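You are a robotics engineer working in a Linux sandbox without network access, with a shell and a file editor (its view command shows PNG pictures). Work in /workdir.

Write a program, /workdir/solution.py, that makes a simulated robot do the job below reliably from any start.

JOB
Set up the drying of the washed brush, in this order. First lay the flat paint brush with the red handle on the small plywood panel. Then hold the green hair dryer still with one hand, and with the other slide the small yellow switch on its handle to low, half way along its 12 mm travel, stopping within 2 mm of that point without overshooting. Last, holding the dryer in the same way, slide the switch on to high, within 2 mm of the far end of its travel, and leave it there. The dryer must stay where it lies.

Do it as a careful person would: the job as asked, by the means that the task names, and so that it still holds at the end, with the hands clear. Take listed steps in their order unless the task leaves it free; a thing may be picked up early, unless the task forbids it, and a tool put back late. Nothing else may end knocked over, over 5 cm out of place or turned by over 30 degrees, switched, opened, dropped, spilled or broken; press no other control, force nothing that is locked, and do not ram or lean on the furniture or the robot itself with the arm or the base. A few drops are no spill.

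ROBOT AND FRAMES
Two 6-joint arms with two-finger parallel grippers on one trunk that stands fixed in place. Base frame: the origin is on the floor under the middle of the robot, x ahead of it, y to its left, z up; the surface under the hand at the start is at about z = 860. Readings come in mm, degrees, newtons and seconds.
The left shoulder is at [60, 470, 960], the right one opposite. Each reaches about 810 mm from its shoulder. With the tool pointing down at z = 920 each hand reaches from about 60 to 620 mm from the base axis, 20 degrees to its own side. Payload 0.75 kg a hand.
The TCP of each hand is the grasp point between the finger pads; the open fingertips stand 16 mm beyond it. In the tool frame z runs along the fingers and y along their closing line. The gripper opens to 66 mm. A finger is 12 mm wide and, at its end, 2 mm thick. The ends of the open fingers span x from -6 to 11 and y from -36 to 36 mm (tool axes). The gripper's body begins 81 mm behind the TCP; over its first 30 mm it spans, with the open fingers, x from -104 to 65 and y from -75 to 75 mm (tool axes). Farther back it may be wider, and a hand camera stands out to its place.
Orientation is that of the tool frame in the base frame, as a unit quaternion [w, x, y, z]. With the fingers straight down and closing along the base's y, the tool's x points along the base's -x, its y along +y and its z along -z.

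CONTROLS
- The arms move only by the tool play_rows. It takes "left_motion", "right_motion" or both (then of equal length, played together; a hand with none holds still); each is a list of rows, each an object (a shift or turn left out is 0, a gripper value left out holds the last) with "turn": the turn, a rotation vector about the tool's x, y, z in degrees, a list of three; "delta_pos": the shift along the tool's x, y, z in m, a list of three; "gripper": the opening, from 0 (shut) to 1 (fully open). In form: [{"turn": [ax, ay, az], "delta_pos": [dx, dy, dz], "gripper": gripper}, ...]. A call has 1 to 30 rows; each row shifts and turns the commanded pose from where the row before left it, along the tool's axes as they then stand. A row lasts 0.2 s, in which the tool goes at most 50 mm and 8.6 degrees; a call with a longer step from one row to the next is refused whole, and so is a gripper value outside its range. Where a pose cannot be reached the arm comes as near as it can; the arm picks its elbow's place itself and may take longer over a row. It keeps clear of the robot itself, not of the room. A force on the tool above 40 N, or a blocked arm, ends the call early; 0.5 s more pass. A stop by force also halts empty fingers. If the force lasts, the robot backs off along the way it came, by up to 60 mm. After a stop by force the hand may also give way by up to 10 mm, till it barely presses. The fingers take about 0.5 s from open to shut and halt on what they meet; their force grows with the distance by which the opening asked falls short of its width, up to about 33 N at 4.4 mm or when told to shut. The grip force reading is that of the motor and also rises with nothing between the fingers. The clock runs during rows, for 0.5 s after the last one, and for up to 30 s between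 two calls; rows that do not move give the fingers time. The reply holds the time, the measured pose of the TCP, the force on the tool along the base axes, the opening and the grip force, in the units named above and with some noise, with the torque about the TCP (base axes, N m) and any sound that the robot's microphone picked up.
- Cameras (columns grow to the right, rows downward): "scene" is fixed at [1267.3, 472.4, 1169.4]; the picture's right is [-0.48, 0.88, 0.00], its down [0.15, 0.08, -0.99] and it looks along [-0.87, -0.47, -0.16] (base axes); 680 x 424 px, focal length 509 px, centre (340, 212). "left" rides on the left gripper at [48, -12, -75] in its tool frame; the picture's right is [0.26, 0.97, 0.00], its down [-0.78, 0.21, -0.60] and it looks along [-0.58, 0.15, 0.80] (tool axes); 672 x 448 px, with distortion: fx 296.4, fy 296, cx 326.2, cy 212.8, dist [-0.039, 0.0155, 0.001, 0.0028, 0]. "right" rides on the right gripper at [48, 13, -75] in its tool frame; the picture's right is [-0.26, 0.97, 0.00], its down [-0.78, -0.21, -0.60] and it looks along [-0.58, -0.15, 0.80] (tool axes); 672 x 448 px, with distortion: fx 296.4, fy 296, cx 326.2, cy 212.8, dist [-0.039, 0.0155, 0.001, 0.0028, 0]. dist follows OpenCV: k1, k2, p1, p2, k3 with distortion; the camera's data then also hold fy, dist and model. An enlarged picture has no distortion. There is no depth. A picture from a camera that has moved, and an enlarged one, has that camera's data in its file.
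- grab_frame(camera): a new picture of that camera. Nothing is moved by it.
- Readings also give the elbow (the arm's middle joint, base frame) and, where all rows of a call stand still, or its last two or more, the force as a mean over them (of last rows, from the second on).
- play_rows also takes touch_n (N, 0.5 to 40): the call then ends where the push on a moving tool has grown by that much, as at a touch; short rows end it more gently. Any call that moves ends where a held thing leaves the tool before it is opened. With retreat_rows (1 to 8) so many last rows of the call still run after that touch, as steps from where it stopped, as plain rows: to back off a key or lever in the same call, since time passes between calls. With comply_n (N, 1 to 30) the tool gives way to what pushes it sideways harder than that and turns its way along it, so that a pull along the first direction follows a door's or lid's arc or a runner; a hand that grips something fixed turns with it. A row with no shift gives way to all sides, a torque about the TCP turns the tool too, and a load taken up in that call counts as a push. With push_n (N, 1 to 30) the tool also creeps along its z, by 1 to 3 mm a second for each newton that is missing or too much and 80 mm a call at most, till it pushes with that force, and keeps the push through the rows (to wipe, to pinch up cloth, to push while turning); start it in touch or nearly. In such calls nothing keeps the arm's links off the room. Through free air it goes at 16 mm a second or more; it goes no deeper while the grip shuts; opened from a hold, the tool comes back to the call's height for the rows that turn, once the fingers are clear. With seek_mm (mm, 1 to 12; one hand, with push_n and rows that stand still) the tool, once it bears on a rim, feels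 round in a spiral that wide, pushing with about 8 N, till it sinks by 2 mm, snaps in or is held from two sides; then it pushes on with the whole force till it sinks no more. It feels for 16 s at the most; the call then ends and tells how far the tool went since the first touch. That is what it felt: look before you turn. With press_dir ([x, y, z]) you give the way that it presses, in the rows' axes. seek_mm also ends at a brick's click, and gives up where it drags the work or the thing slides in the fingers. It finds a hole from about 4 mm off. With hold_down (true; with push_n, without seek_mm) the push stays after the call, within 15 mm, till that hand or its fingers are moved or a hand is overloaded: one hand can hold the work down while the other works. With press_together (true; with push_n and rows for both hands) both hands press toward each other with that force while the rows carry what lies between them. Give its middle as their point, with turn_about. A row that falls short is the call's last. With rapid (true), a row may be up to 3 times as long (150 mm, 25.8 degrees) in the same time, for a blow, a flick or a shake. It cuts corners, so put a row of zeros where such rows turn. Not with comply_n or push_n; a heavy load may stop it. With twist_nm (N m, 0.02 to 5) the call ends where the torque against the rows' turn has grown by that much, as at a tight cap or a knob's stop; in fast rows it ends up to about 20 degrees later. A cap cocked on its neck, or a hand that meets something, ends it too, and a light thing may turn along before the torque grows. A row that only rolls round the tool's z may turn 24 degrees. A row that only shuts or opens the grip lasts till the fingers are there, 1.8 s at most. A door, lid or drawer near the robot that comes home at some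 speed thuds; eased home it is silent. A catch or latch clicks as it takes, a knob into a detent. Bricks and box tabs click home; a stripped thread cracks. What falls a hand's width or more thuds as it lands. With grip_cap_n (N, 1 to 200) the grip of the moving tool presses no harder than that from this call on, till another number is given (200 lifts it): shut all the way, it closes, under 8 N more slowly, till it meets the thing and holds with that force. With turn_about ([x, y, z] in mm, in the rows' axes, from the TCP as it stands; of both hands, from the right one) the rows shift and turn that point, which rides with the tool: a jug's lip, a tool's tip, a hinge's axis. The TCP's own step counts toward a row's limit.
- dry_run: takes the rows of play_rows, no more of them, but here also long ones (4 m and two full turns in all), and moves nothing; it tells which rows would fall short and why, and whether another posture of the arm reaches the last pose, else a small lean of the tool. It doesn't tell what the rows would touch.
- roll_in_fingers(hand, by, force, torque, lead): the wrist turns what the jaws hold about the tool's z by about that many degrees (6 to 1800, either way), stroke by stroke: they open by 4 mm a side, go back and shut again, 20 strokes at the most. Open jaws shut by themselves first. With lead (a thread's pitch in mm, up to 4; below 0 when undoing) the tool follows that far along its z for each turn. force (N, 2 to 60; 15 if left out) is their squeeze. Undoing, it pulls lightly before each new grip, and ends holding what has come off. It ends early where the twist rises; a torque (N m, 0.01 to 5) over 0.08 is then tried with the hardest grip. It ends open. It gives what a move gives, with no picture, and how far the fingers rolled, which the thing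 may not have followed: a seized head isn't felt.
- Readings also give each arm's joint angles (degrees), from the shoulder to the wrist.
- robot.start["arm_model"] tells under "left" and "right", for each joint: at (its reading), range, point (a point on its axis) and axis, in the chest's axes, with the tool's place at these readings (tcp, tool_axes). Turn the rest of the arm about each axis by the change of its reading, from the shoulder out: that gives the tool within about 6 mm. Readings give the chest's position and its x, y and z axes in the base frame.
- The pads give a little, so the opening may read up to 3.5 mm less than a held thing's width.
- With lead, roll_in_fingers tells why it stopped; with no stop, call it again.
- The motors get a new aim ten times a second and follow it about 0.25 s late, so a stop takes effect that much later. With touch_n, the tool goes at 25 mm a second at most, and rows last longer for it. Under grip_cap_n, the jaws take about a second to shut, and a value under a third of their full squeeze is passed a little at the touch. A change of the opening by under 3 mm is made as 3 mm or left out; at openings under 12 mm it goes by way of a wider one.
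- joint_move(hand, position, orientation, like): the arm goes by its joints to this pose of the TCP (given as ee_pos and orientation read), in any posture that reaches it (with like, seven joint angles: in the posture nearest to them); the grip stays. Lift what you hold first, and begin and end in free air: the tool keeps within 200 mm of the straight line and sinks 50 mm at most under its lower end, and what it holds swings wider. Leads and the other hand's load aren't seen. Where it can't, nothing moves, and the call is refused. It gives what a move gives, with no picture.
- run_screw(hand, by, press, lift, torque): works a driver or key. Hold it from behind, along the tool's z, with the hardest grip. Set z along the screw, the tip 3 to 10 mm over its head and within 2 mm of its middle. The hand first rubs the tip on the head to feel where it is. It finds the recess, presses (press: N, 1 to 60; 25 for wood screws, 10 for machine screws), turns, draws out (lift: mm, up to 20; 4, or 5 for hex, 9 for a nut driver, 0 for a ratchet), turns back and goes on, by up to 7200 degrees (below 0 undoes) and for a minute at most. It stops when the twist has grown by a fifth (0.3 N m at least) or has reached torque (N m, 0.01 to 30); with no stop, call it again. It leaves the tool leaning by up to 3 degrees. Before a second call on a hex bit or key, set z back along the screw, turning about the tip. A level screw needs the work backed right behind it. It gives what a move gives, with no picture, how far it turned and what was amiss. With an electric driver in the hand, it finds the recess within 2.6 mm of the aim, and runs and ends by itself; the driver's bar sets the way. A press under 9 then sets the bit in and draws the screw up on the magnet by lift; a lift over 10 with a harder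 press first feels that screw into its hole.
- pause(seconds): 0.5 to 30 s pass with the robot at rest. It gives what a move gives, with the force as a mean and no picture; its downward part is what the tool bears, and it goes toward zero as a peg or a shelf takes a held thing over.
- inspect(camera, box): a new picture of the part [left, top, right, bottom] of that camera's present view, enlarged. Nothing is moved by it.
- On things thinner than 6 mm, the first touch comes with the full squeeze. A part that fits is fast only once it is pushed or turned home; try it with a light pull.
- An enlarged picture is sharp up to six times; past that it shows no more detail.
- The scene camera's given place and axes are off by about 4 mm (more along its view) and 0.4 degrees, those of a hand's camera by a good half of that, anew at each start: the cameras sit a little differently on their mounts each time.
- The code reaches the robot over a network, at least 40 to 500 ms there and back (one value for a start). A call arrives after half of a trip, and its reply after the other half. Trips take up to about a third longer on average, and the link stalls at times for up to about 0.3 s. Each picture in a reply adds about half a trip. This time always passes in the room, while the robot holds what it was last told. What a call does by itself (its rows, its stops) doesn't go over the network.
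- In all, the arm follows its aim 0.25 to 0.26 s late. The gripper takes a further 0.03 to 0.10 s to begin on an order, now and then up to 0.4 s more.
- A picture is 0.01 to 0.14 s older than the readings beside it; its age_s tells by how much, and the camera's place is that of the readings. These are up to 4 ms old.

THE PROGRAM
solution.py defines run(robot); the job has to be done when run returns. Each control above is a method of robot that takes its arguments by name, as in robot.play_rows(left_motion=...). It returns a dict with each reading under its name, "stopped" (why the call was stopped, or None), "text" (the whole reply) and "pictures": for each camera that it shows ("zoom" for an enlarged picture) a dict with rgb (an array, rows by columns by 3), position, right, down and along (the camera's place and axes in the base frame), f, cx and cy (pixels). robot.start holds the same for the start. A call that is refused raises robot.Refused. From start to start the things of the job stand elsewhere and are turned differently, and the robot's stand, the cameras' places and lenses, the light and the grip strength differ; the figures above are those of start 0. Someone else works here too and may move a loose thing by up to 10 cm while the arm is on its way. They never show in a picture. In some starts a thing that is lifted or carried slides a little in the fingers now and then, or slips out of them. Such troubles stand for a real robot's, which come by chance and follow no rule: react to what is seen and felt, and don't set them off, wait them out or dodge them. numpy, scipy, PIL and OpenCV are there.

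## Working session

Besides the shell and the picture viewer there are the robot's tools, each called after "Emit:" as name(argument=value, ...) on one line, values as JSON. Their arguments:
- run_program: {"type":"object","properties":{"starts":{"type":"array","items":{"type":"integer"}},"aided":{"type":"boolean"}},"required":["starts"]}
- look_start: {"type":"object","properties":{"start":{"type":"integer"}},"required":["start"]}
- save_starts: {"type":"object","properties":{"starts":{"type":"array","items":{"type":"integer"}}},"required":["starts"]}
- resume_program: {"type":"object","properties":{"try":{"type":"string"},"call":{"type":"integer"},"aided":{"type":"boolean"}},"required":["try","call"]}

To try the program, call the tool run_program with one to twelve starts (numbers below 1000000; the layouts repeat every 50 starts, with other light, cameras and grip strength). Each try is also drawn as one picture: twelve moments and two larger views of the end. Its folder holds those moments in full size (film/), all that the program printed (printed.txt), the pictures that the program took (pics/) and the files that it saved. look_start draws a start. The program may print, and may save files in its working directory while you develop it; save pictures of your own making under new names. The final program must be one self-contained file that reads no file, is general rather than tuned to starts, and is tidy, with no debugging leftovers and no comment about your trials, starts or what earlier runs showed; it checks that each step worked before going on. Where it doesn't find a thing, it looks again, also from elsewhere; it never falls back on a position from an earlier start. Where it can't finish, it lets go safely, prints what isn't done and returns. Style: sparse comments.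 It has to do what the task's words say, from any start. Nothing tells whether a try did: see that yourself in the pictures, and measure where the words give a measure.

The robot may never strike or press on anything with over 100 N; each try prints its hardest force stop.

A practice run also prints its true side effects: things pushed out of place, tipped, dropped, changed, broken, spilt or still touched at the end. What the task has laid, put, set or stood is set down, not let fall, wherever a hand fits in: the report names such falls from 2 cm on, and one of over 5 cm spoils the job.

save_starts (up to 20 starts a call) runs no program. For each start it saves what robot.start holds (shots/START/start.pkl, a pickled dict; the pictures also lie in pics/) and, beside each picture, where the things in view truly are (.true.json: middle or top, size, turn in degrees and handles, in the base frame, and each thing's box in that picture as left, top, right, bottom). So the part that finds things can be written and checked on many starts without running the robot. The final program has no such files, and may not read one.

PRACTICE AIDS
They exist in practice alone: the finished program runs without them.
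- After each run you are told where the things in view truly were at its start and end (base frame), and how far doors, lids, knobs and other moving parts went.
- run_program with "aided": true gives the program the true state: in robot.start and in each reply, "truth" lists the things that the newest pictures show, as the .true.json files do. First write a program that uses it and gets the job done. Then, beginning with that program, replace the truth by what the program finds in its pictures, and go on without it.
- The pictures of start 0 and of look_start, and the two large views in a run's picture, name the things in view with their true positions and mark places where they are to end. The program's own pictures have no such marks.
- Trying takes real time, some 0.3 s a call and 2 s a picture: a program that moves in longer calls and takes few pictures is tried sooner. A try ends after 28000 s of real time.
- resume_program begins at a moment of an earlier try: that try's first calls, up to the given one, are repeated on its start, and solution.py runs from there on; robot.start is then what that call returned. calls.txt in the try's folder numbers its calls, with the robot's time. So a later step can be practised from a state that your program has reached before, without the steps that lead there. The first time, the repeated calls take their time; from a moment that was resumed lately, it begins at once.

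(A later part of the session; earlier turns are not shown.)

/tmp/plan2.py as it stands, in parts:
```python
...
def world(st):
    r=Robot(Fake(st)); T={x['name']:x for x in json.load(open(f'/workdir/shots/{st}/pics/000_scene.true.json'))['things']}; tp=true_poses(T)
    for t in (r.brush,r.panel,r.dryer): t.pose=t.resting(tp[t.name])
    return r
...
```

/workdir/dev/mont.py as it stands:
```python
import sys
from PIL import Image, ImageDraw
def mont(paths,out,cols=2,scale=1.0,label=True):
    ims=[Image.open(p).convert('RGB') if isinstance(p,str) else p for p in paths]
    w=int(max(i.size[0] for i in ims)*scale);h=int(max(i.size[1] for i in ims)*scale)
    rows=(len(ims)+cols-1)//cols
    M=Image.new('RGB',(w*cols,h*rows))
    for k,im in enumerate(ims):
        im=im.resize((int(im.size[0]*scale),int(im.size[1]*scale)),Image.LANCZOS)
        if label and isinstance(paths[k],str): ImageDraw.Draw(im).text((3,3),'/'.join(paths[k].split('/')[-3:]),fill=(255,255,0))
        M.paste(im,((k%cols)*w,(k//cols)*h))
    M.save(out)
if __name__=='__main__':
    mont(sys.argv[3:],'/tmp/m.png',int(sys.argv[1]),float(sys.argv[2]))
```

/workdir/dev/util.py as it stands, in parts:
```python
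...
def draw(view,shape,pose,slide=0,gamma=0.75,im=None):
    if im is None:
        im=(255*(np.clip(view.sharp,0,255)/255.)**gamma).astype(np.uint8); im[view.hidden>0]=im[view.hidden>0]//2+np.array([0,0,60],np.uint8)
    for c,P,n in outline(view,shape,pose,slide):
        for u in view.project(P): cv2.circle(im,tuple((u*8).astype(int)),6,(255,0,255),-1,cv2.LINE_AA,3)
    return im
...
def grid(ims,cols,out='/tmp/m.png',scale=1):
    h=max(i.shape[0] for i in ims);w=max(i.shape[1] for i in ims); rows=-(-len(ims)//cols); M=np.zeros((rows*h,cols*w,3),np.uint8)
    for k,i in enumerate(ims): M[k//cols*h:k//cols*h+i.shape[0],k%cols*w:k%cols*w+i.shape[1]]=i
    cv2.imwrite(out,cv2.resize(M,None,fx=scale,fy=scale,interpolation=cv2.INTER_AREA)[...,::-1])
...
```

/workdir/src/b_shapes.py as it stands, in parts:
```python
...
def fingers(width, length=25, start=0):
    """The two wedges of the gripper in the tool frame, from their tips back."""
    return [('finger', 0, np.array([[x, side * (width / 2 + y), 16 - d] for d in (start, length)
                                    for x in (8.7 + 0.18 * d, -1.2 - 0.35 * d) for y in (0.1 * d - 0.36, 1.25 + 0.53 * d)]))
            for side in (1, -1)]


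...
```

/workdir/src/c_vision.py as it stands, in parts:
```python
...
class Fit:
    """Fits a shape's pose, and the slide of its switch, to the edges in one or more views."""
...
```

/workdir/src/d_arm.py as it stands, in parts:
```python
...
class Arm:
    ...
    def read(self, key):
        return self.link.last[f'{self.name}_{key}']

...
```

```bash
cd /workdir; cat dev/dbg.py dev/m1.py dev/m3.py dev/util.py; cat /tmp/plan2.py; cat runs/013*/printed.txt | cut -c1-260
```

```text
import pickle, time
np.set_printoptions(precision=1, suppress=True, linewidth=200)
LOG, TRUTH = [], {}
_call = Link.call
NCALL = [0]
def _logged(self, name, **kw):
    r = _call(self, name, **kw); NCALL[0] += 1
    TRUTH.update({t['name']: t for t in r.get('truth', [])})
    if r.get('stopped'): print('   [stopped]', NCALL[0], r['stopped'], r['text'][:600])
    if 'sound' in r.get('text', '').lower() or 'heard' in r.get('text', '').lower(): print('   [sound]', NCALL[0], [l for l in r['text'].split('\n') if 'sound' in l.lower() or 'heard' in l.lower()])
    if r.get('pictures'):
        pic = dict(list(r['pictures'].values())[0]); pic['jpg'] = cv2.imencode('.jpg', pic.pop('rgb'), [1, 97])[1]
        LOG.append(dict(cam=kw['camera'], zoom=name == 'inspect', pic=pic, state={k: v for k, v in self.last.items() if k not in ('pictures', 'text', 'truth', 'arm_model')}, truth=dict(TRUTH)))
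    return r
Link.call = _logged
def true_poses(T):
    out={}
    if 'paint brush' in T: b=T['paint brush']; out['brush']=Pose(b['centre'],rot(Z,b['yaw']))
    if 'plywood painting panel' in T: b=T['plywood painting panel']; out['panel']=Pose(np.add(b['centre'],[0,0,9]),rot(Z,b['yaw']))
    if 'hair dryer' in T:
        b=T['hair dryer']; rock=0 if b['tilt']<=8 else math.sqrt(b['tilt']**2-7.8**2)
        R=rot(Z,b['yaw'])@rot(X,7.7)@rot(Y,-rock); out['dryer']=Pose(np.array(b['centre'])+R@[41.6,-13,16],R)
    return out
_init = Link.__init__
def _init2(self, robot):
    _init(self, robot); TRUTH.update({t['name']: t for t in robot.start.get('truth', [])})
Link.__init__ = _init2
def _draw(view, shape, fit):
    im = (255 * (np.clip(view.sharp, 0, 255) / 255.) ** 0.75).astype(np.uint8); im[view.hidden > 0] = im[view.hidden > 0] // 2 + np.array([0, 0, 60], np.uint8)
    if fit:
        for c, P, n in outline(view, shape, fit.pose, fit.slide):
            for u in view.project(P): cv2.circle(im, tuple(int(k) for k in u * 8), 6, (255, 0, 255), -1, cv2.LINE_AA, 3)
    return im
NFIT = [0]
def _report(tag, name, view, shape, fit):
    NFIT[0] += 1
    cv2.imwrite('f%03d_%s_%s.jpg' % (NFIT[0], tag, name), _draw(view, shape, fit)[..., ::-1])
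    t = true_poses(TRUTH).get(name)
    if fit is None: print('  f%03d c%d %s %s NONE' % (NFIT[0], NCALL[0], tag, name)); return
    if view.f > 700 and min(fit.share.values(), default=0) > 0.8: return
    print('  f%03d c%d %s %s' % (NFIT[0], NCALL[0], tag, name), fit.pose.p, '%.1f' % fit.pose.yaw, 'up', np.degrees(fit.pose.R[2, :2]), 'err', t and t.twist(fit.pose), {k: (v, round(fit.share[k], 2)) for k, v in fit.count.items()}, flush=True)
_find = Thing.find
INFIND = [0]
def _find2(self, view, *a):
    INFIND[0] = 1
    try: f = _find(self, view, *a)
    finally: INFIND[0] = 0
    _report('find', self.name, view, self.shape, f); return f
Thing.find = _find2
_fit = Fit.__init__
def _fit2(self, views, shape, *a, **k):
    _fit(self, views, shape, *a, **k)
    name = 'brush' if shape is BRUSH else 'dryer' if shape is DRYER else 'panel' if shape is PANEL else None
    if name and not INFIND[0]: _report('fit', name, views[-1], shape, self)
Fit.__init__ = _fit2
def _trace(cls, name, after=None):
    f = getattr(cls, name)
    def g(self, *a, **k):
        t = time.process_time(); c = NCALL[0]
        r = f(self, *a, **k)
        print(' %s c%d-%d %.1fs' % (name, c, NCALL[0], time.process_time() - t), after(self, r, *a, **k) if after else '', flush=True)
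        return r
    setattr(cls, name, g)
_trace(Arm, 'settle', lambda s, r, goal, *a, **k: f'{s.name} miss {s.pose.twist(goal)} lag {s.aim.twist(s.reading)[:3]}')
_trace(Arm, 'lower', lambda s, r, *a, **k: f'{s.name} {r} tip {s.pose([3.7, 0, 16])} F {s.read("force")}')
_trace(Arm, 'jaws', lambda s, r, *a, **k: f'{s.name} {a} w {s.width} F {s.read("grip_force")}')
_trace(Arm, 'learn', lambda s, r, *a, **k: f'{s.name} {s.offsets} mount {s.mount} {s.calibrated}')
_trace(Robot, 'go', lambda s, r, arm, q: f'{arm.name} {q} miss {arm.pose.twist(arm.tool(q))[:3]} w {arm.width}')
def _sw(s, r, *a):
    t = TRUTH.get('hair dryer switch', {}); d = TRUTH.get('hair dryer', {})
    return f"tip {s.tip()} s {s.slide:.2f} true {t.get('now')} dryer {d.get('centre')} {d.get('yaw')} {d.get('tilt')} F {np.array(s.slider.read('force')) @ s.seen.R} hold {s.holder.read('force')}"
_trace(SwitchJob, 'watch', _sw)
_trace(SwitchJob, 'plan', lambda s, r: f'holder {s.holder.name} w {s.hold.width} cost {s.hold.cost:.1f} at {s.hold.tool.p} z {s.hold.tool.R[:, 2]} push {s.push.cost:.1f} x {s.push.R[:, 0]} z {s.push.R[:, 2]}')
_trace(SwitchJob, 'back_off')
_trace(BrushJob, 'take', lambda s, r, arm, end, seen: f'{arm.name} {end} in hand {arm.held.inv([3.7, 0, 16])}')
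_run = run
def run(robot):
    try: _run(robot)
    finally: pickle.dump(LOG, open('log.pkl', 'wb'))
def run(robot):
    r = Robot(robot)
    view = r.overview()
    for t in (r.dryer, r.panel, r.brush): r.spot(t, view)
    r.park(r.right); r.survey(r.left, r.panel, 380)
    r.park(r.left); r.survey(r.right, r.dryer, 280)
    BrushJob(r).run()
    print('done')
def run(robot):
    r = Robot(robot)
    view = r.overview()
    for t in (r.dryer, r.panel, r.brush): r.spot(t, view)
    r.park(r.right); r.survey(r.left, r.panel, 380)
    SwitchJob(r).run()
    print('done')
import sys,pickle,json,time
for f in ('a_base','b_shapes','c_vision'): exec(open(f'/workdir/src/{f}.py').read())
np.set_printoptions(precision=2,suppress=True,linewidth=200)
def quat2R(q): return Rotation.from_quat([q[1], q[2], q[3], q[0]]).as_matrix()
def draw(view,shape,pose,slide=0,gamma=0.75,im=None):
    if im is None:
        im=(255*(np.clip(view.sharp,0,255)/255.)**gamma).astype(np.uint8); im[view.hidden>0]=im[view.hidden>0]//2+np.array([0,0,60],np.uint8)
    for c,P,n in outline(view,shape,pose,slide):
        for u in view.project(P): cv2.circle(im,tuple((u*8).astype(int)),6,(255,0,255),-1,cv2.LINE_AA,3)
    return im
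def true_poses(T):
    out={}
    if 'paint brush' in T: b=T['paint brush']; out['brush']=Pose(b['centre'],rot(Z,b['yaw']))
    if 'plywood painting panel' in T: b=T['plywood painting panel']; out['panel']=Pose(np.add(b['centre'],[0,0,9]),rot(Z,b['yaw']))
    if 'hair dryer' in T:
        b=T['hair dryer']; rock=0 if b['tilt']<=8 else math.sqrt(b['tilt']**2-7.8**2)
        R=rot(Z,b['yaw'])@rot(X,7.7)@rot(Y,-rock); out['dryer']=Pose(np.array(b['centre'])+R@[41.6,-13,16],R)
    return out
def things(): return dict(brush=Thing('brush',BRUSH,'red',8),panel=Thing('panel',PANEL,'wood',18),dryer=Thing('dryer',DRYER,'green',45.8,DRYER_SLOPE,(0.3,8.4)))
def grid(ims,cols,out='/tmp/m.png',scale=1):
    h=max(i.shape[0] for i in ims);w=max(i.shape[1] for i in ims); rows=-(-len(ims)//cols); M=np.zeros((rows*h,cols*w,3),np.uint8)
    for k,i in enumerate(ims): M[k//cols*h:k//cols*h+i.shape[0],k%cols*w:k%cols*w+i.shape[1]]=i
    cv2.imwrite(out,cv2.resize(M,None,fx=scale,fy=scale,interpolation=cv2.INTER_AREA)[...,::-1])
def load(run):
    log=pickle.load(open(f'/workdir/runs/{run}/log.pkl','rb'))
    for e in log:
        if 'jpg' in e['pic']: e['pic']['rgb']=cv2.imdecode(e['pic'].pop('jpg'),1)
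    return log
def toolpose(e,h=None):
    h=h or e['cam']; return Pose(e['state'][h+'_ee_pos'],quat2R(e['state'][h+'_orientation']))
exec(open('/workdir/dev/util.py').read())
for f in ('d_arm','e_room','f_brush','g_switch'): exec(open(f'/workdir/src/{f}.py').read())
class Fake:
    def __init__(s,st): s.start=pickle.load(open(f'/workdir/shots/{st}/start.pkl','rb'))
def world(st):
    r=Robot(Fake(st)); T={x['name']:x for x in json.load(open(f'/workdir/shots/{st}/pics/000_scene.true.json'))['things']}; tp=true_poses(T)
    for t in (r.brush,r.panel,r.dryer): t.pose=t.resting(tp[t.name])
    return r
def plan(r):
    j=SwitchJob(r); o=[x for a in (r.left,r.right) for x in j.pairs(a)]
    if not o: return 'NONE'
    c,h,hold,push=min(o,key=lambda x:x[0]); D=r.dryer.pose
    qh=h.postures(hold.way_in(D))[-1]; qs=h.other.postures(push.way_in(D))[2]
    return '%.1f %s w%d hc %.1f at %s z %s q %s | push c %.1f oh %.2f x %s z %s q %s apart %.0f'%(c,h.name,hold.width,hold.cost,hold.tool.p.round(),hold.tool.R[:,2].round(1),qh.round(),push.cost,push.overhang,push.R[:,0].round(1),push.R[:,2].round(1),qs.round(),ball_gaps(h.balls(qh,hold.width and 66),h.other.balls(qs,0)).min())
if __name__=='__main__':
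  for st in range(20):
    r=world(st); t=time.time(); print(st,plan(r),'%.1fs'%(time.time()-t))
  f001 c1 find dryer [ 437.2 -142.   915.2] -60.7 up [8.3 7.5] err [-5.4  4.3  6.7  0.5  0.5  0.5] {'yellow': (14, 1.0), 'plate': (6, 0.5), 'green': (109, 0.69)}
  f002 c1 find panel [458.1 338.4 878.3] -25.6 up [-1.1 -0.4] err [-18.9  16.4   0.3   0.1   1.2   0.4] {'wood': (78, 0.97)}
  f003 c1 find brush [ 506.6 -385.3  879.5] -6.7 up [-0.8  0.1] err [ 4.6  6.7 11.5  0.2  0.7 -0.7] {'red': (68, 0.91), 'bristle': (49, 0.94)}
 go c1-2 0.0s right [  0.  -16.5  99.8   0.   96.8  38.6] miss [-2.9 -0.5  3.6] w 65.9
 go c2-3 0.0s left [-26.    6.1  63.9   0.  110.  -37.7] miss [-1.7  1.4  5.9] w 65.9
  f004 c4 find panel [468.4 320.  877.5] -25.4 up [-0.5 -0.9] err [-8.6 -2.  -0.5 -0.6  0.8  0.6] {'wood': (68, 0.96)}
 learn c4-4 0.0s left [-0.   0.1  0.   0.8 -0.5 -0. ] mount [-2.6  0.6  2.1] True
  f005 c5 find dryer [ 437.7 -142.2  915.4] -60.6 up [8.3 7.5] err [-4.8  4.2  6.9  0.6  0.5  0.6] {'yellow': (14, 1.0), 'plate': (5, 0.42), 'green': (104, 0.66)}
 go c5-6 0.0s left [  0.  -16.5  99.8   0.   96.8 -37.8] miss [-0.6 -2.   3.9] w 65.9
 go c6-7 0.0s right [ 45.8  28.8  45.1   0.  106.1   1. ] miss [-0.7  2.  -1.5] w 65.9
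  f006 c8 find dryer [ 446.1 -151.7  906.8] -58.5 up [9.7 7.2] err [ 3.6 -5.3 -1.6 -0.8  0.   2.6] {'yellow': (31, 1.0), 'plate': (64, 0.94), 'green': (169, 0.96)}
 learn c8-8 0.0s right [-0.   0.1 -0.1  1.2 -0.8  0. ] mount [ 0.4  1.5 -0.8] False
 go c8-9 0.0s right [  0.  -16.5  99.8   0.   96.8   1. ] miss [-2.9 -1.2  2.8] w 65.9
 go c9-10 0.0s left [ -60.1   34.8   38.7    1.8   76.5 -123.5] miss [ 0.2 -4.3 -3.6] w 65.9
  f007 c11 find dryer [ 447.6 -144.6  908. ] -59.0 up [9.  7.2] err [ 5.1  1.7 -0.4 -0.3  0.4  2.2] {'yellow': (30, 1.0), 'plate': (61, 0.94), 'green': (154, 0.92)}
 learn c11-11 0.0s left [-0.3 -0.   0.2  1.2 -0.1 -0.5] mount [-2.6  0.6  2.1] True
 plan c4-11 5.1s holder left w 51.5 cost 0.4 at [-109.7   79.6  -13.6] z [ 0.5 -0.2 -0.8] push 0.2 x [0.3 1.  0.1] z [ 0.   0.1 -1. ]
 go c11-12 0.0s left [ -43.2   22.1   87.7  -26.1   36.8 -149.9] miss [ 2.2  1.4 12.9] w 65.9
  f008 c13 fit dryer [ 446.2 -145.   906.3] -59.2 up [8.2 5.9] err [ 3.6  1.3 -2.2 -0.2  1.9  1.7] {'green': (69, 0.77)}
 settle c13-16 0.0s left miss [-0.4  0.1 -0.1 -0.1  0.1 -0.1] lag [-1.5  2.8  5.6]
  f009 c17 fit dryer [ 445.1 -144.9  907.2] -59.3 up [8.9 6.2] err [ 2.6  1.4 -1.2 -0.6  1.3  1.7] {'green': (85, 0.71)}
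 settle c17-20 0.0s left miss [ 0.4  0.5  0.4  0.1 -0.1  0.1] lag [-1.9  2.8  4.4]
 jaws c20-21 0.0s left (0, 16) w 56.5 F 14.2
 jaws c21-22 0.0s right (0,) w 0.0 F 22.2
 go c22-23 0.0s right [  48.3   13.1   83.3  -12.    73.7 -146.9] miss [ 0.3  3.2 -1.3] w 0.0
  f010 c24 fit dryer [ 447.1 -142.6  907.2] -58.2 up [8.  6.6] err [ 4.2  6.1 -0.3 -0.8  0.8  2.7] {'yellow': (45, 1.0), 'plate': (72, 0.99), 'green': (64, 0.79)}
  f011 c25 fit dryer [ 446.9 -142.8  908.3] -58.0 up [8.1 6.3] err [ 4.   5.9  0.8 -1.1  1.   2.8] {'yellow': (80, 1.0), 'plate': (86, 1.0), 'green': (110, 0.77)}
 watch c24-25 0.1s tip [  0.2 -27.8  95.8] s -0.09 true -0.0 dryer [437.0, -107.0, 888.0] -60.0 11 F [  3.2 -10.2  -0.9] hold [-3.7, 4.6, 3.3]
 settle c25-28 0.0s right miss [-0.5 -0.6  0.5  0.1  0.1  0. ] lag [-0.2  0.9  4.8]
  f012 c29 fit dryer [ 447.1 -142.9  907.9] -58.0 up [8.1 6.4] err [ 4.5  5.5 -0.5  0.2  1.5  3.1] {'yellow': (80, 1.0), 'plate': (77, 0.86), 'green': (95, 0.7)}
 watch c28-29 0.1s tip [ -0.4 -16.3  42.6] s -0.11 true -0.0 dryer [437.0, -107.0, 888.0] -60.0 12 F [-0.6  0.4  4.7] hold [-2.6, 3.8, 2.7]
 settle c29-32 0.0s right miss [-0.4 -0.8  0.1  0.1  0.1 -0.2] lag [-0.4  2.9  5. ]
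  f013 c33 fit dryer [ 447.6 -143.2  907.7] -58.0 up [8.2 6.5] err [ 4.1  5.2 -0.7  0.1  1.5  3.1] {'yellow': (80, 1.0), 'plate': (73, 0.8), 'green': (70, 0.58)}
 watch c32-33 0.1s tip [ -1.  -14.2  15. ] s -0.12 true -0.0 dryer [438.0, -107.0, 888.0] -60.0 12 F [-1.4  2.7  6.2] hold [-2.8, 3.3, 2.2]
 settle c33-36 0.0s right miss [-0.1  0.3  0.1  0.   0.1  0.2] lag [0.  2.3 5.3]
  f014 c37 fit dryer [ 447.8 -142.9  907.4] -58.0 up [8.5 6.4] err [ 4.2  5.4 -1.1 -0.2  1.4  3. ] {'yellow': (80, 1.0), 'plate': (68, 0.74), 'green': (47, 0.41)}
 watch c36-37 0.1s tip [  0.6 -14.    3. ] s -0.16 true -0.0 dryer [438.0, -107.0, 888.0] -60.0 12 F [0.2 2.5 5.2] hold [-1.9, 3.2, 3.0]
  f015 c44 fit dryer [ 448.1 -143.2  907.5] -58.0 up [8.6 6.2] err [ 4.6  5.2 -1.  -0.3  1.5  3. ] {'yellow': (80, 1.0), 'plate': (66, 0.8), 'green': (46, 0.41)}
 watch c43-44 0.1s tip [ -1.2 -10.9   1.4] s -0.16 true -0.0 dryer [438.0, -107.0, 888.0] -60.0 12 F [-1.3  5.6  2.1] hold [-1.7, 3.2, 2.0]
  f016 c51 fit dryer [ 447.9 -143.2  907.4] -58.0 up [8.5 6.1] err [ 4.4  6.1 -1.1 -0.4  1.7  3. ] {'yellow': (80, 1.0), 'plate': (64, 0.78), 'green': (37, 0.32)}
 watch c50-51 0.1s tip [ 1.5 -9.7  4.7] s -0.08 true 0.1 dryer [438.0, -108.0, 888.0] -60.0 12 F [  2.9 -13.8  -2.2] hold [-0.7, 3.0, 3.2]
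  f017 c55 fit dryer [ 448.4 -143.6  907.6] -57.9 up [8.4 5.9] err [ 4.9  5.7 -0.9 -0.4  1.9  3. ] {'yellow': (80, 1.0), 'plate': (61, 0.74), 'green': (37, 0.32)}
 watch c54-55 0.1s tip [-0.1 -8.3  4.8] s 1.53 true 1.7 dryer [438.0, -108.0, 888.0] -60.0 12 F [ 1.2 -4.3  4.4] hold [-1.3, 1.6, 2.4]
  f018 c57 fit dryer [ 448.3 -143.3  907.4] -57.9 up [8.4 5.8] err [ 4.8  6.  -1.1 -0.4  1.9  3.1] {'yellow': (75, 0.94), 'plate': (63, 0.78), 'green': (50, 0.44)}
 watch c56-57 0.1s tip [-0.9 -8.8  3. ] s 0.87 true 1.0 dryer [438.0, -108.0, 888.0] -60.0 12 F [  2.9 -17.3   0.4] hold [-1.3, 2.2, 2.3]
  f019 c60 fit dryer [ 448.8 -143.4  907.8] -57.7 up [8.5 5.7] err [ 5.3  5.9 -0.7 -0.5  2.   3.2] {'yellow': (75, 0.94), 'plate': (61, 0.76), 'green': (41, 0.36)}
 watch c59-60 0.1s tip [-0.8 -7.9  2.8] s 1.73 true 1.9 dryer [438.0, -108.0, 888.0] -60.0 12 F [  2.5 -17.3  -0.4] hold [-2.0, 1.2, 2.2]
  f020 c63 fit dryer [ 448.8 -143.5  907.7] -57.7 up [8.5 5.5] err [ 5.3  5.9 -0.8 -0.7  2.1  3.2] {'yellow': (77, 0.96), 'plate': (60, 0.77), 'green': (37, 0.33)}
 watch c62-63 0.1s tip [-0.5 -6.5  2.7] s 2.93 true 3.1 dryer [438.0, -108.0, 888.0] -60.0 12 F [  1.  -13.2   0.9] hold [-1.2, 1.5, 1.8]
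  f021 c65 fit dryer [ 448.7 -143.6  907.9] -57.6 up [8.6 5.3] err [ 5.2  5.7 -0.5 -0.8  2.2  3.3] {'yellow': (77, 0.96), 'plate': (49, 0.66), 'green': (32, 0.29)}
 watch c64-65 0.1s tip [ 0.4 -4.6  2.7] s 5.00 true 5.2 dryer [438.0, -108.0, 888.0] -60.0 12 F [  2.8 -15.1  -0.5] hold [-0.7, 1.6, 2.5]
  f022 c68 fit dryer [ 448.8 -143.8  908. ] -57.6 up [8.9 5.4] err [ 5.3  5.5 -0.5 -1.1  2.   3.2] {'yellow': (77, 0.96), 'plate': (52, 0.73), 'green': (29, 0.26)}
 watch c67-68 0.1s tip [ 0.6 -2.6  2.7] s 6.91 true 7.1 dryer [438.0, -108.0, 888.0] -60.0 12 F [  3.1 -16.8  -1.5] hold [-1.1, 0.7, 2.1]
  f023 c70 fit dryer [ 448.8 -143.8  908. ] -57.6 up [8.9 5.2] err [ 5.3  5.5 -0.5 -1.2  2.2  3.2] {'yellow': (77, 0.96), 'plate': (48, 0.69), 'green': (32, 0.29)}
 watch c69-70 0.1s tip [ 0.7 -1.8  3. ] s 7.67 true 7.8 dryer [438.0, -108.0, 888.0] -60.0 12 F [  3.2 -12.5  -0.4] hold [-1.3, 0.9, 2.0]
 back_off c68-70 0.1s 
   [sound] 72 ['heard: click']
  f024 c73 fit dryer [ 448.9 -143.7  907.6] -57.7 up [8.8 5.3] err [ 5.4  5.6 -0.9 -1.1  2.2  3.2] {'yellow': (80, 1.0), 'plate': (47, 0.69), 'green': (36, 0.33)}
 watch c72-73 0.1s tip [ 0.3 -0.6  2.9] s 11.73 true 11.9 dryer [438.0, -108.0, 888.0] -60.0 12 F [  3.6 -16.3  -1.5] hold [-0.3, 1.2, 3.5]
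  f025 c75 fit dryer [ 448.8 -143.8  907.6] -57.8 up [8.9 5.4] err [ 5.3  5.6 -0.9 -1.1  2.1  3.1] {'yellow': (80, 1.0), 'plate': (48, 0.71), 'green': (29, 0.27)}
 watch c74-75 0.1s tip [0.2 0.2 3.1] s 11.80 true 12.0 dryer [438.0, -108.0, 888.0] -60.0 12 F [  2.6 -12.4  -0.1] hold [-0.9, 0.5, 2.8]
 back_off c73-75 0.1s 
 go c76-77 0.0s right [   0.   -16.5   99.8    0.    96.8 -149.1] miss [-3.8 -0.3  3.4] w 0.0
 jaws c77-78 0.0s right (66.0,) w 65.9 F 0.1
 jaws c78-79 0.0s left (66.0,) w 65.9 F 0.0
 go c80-81 0.0s left [   0.   -16.5   99.8    0.    96.8 -148.5] miss [-4.4 -2.2  4. ] w 65.9
 jaws c81-82 0.0s left (66.0,) w 65.9 F 0.0
done
```

```bash
cd /workdir; ls runs/013*; python3 dev/mont.py 2 1 runs/013*/f014* runs/013*/f016* runs/013*/f019* runs/013*/f022*
```

```text
calls.txt
f001_find_dryer.jpg
f002_find_panel.jpg
f003_find_brush.jpg
f004_find_panel.jpg
f005_find_dryer.jpg
f006_find_dryer.jpg
f007_find_dryer.jpg
f008_fit_dryer.jpg
f009_fit_dryer.jpg
f010_fit_dryer.jpg
f011_fit_dryer.jpg
f012_fit_dryer.jpg
f013_fit_dryer.jpg
f014_fit_dryer.jpg
f015_fit_dryer.jpg
f016_fit_dryer.jpg
f017_fit_dryer.jpg
f018_fit_dryer.jpg
f019_fit_dryer.jpg
f020_fit_dryer.jpg
f021_fit_dryer.jpg
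f022_fit_dryer.jpg
f023_fit_dryer.jpg
f024_fit_dryer.jpg
f025_fit_dryer.jpg
film
film.png
log.pkl
pics
printed.txt
solution.py
```

View /tmp/m.png

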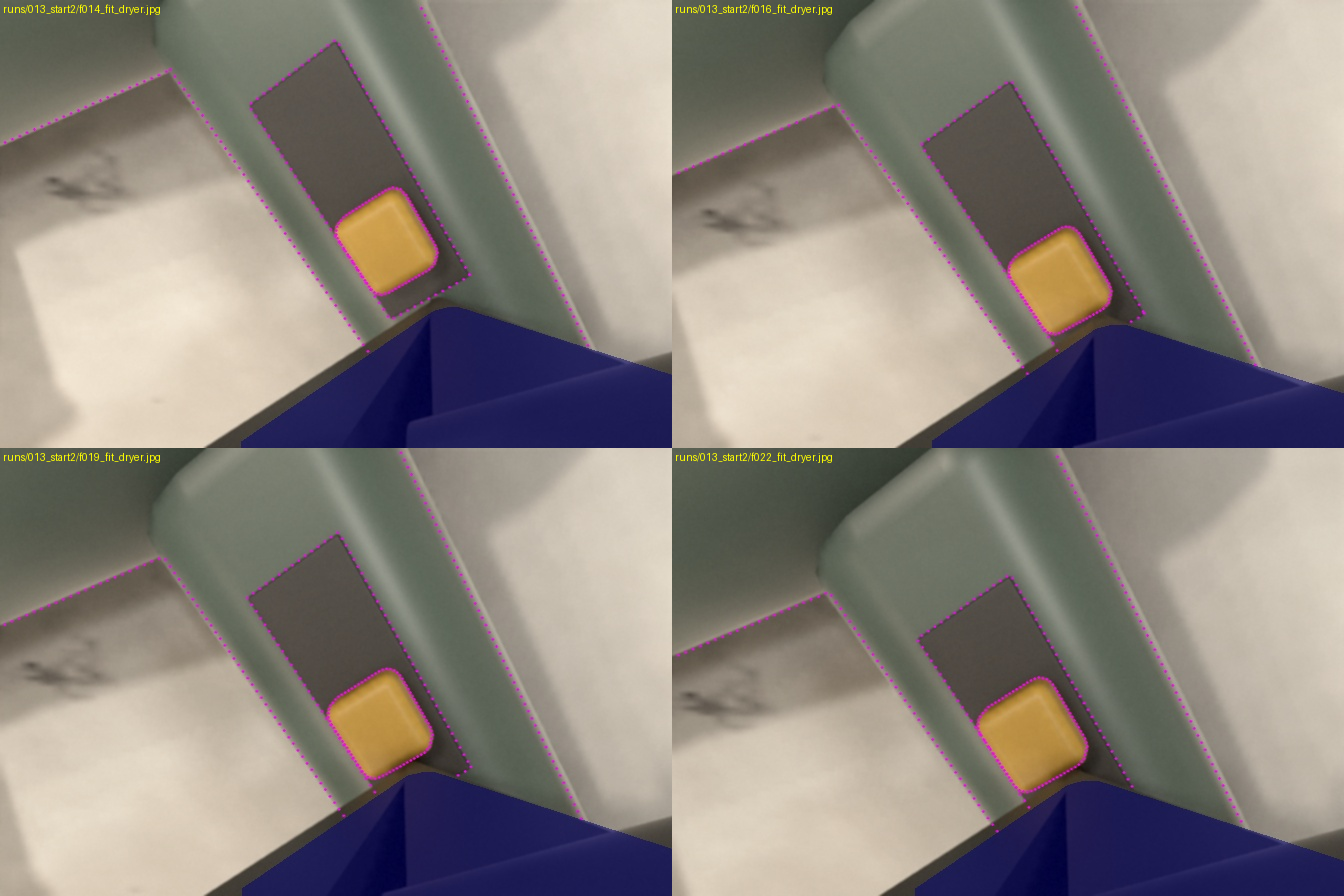

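```bash
cd /workdir; cat > /tmp/cal.py <<'E'
exec(open('/tmp/plan2.py').read().split("if __name__")[0])
_f=Fit.__init__; L=[]
def f2(s,v,*a,**k): _f(s,v,*a,**k); L.append((v[0],s))
Fit.__init__=f2
ims=[]
for st in range(20):
    L.clear(); r=world(st)
    out=[]
    for a,(v,f) in ((r.left,L[1]),(r.right,L[3])):
        out.append('%s %s %s %d %.2f'%(a.name,a.mount,a.calibrated,f.count['finger'],f.share['finger']))
        if not a.calibrated: ims.append(draw(v,fingers(66),f.pose)[190:,:])
    print(st,*out)
grid(ims[:12],3,scale=0.9)
E
python3 /tmp/cal.py
```

```text
0 left [ 2.38  0.55 -2.07] True 84 0.98 right [-2.71  0.96  2.68] False 61 0.71
1 left [ 0.7   1.94 -0.56] True 84 0.97 right [-3.15  4.07  4.06] True 84 0.97
2 left [-2.87  0.76  2.33] False 71 0.84 right [-0.    0.5  -0.99] False 50 0.60
3 left [ 1.5   0.18 -3.46] False 76 0.89 right [-1.99  2.31  0.  ] True 86 0.99
4 left [-0.51 -0.33  0.54] False 69 0.78 right [-1.43  1.56 -2.4 ] True 84 0.98
5 left [-0.12  1.43 -1.04] True 84 0.99 right [0.07 0.41 1.82] False 55 0.65
6 left [0.06 0.92 1.32] False 73 0.83 right [-1.53  4.95  0.88] False 73 0.86
7 left [-1.65  1.89 -1.06] True 79 0.93 right [-0.84 -1.48  1.66] False 64 0.76
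8 left [ 0.18 -1.16 -1.24] True 79 0.91 right [ 1.72 -1.26 -1.01] True 85 0.99
9 left [-2.52  0.52  2.8 ] True 85 0.96 right [ 0.19 -3.71  0.23] False 70 0.79
10 left [ 4.1  -0.12 -2.14] True 78 0.91 right [-2.61 -0.87  0.91] True 79 0.93
11 left [-0.72  1.21 -1.2 ] False 64 0.74 right [ 2.65 -1.12 -1.28] True 85 0.99
12 left [ 1.08  2.54 -0.62] False 80 0.90 right [ 1.3  -1.24 -0.66] False 59 0.69
13 left [ 0.47 -0.41 -1.53] False 69 0.81 right [0. 0. 0.] False 39 0.45
14 left [-1.61  0.73  1.48] False 74 0.85 right [0. 0. 0.] False 25 0.28
15 left [ 0.73 -4.09 -4.55] False 72 0.86 right [-1.43  0.75  2.92] False 72 0.85
16 left [ 4.62  0.66 -2.5 ] False 72 0.83 right [ 4.05 -0.25 -2.92] False 66 0.74
17 left [-6.17  3.07  5.11] False 76 0.88 right [ 2.3  -1.03 -2.5 ] False 74 0.85
18 left [0.19 0.79 3.64] True 80 0.92 right [ 0.61 -1.15 -1.  ] False 54 0.63
19 left [ 0.51 -2.63  0.31] False 67 0.79 right [ 4.32  0.19 -1.7 ] False 53 0.60
```

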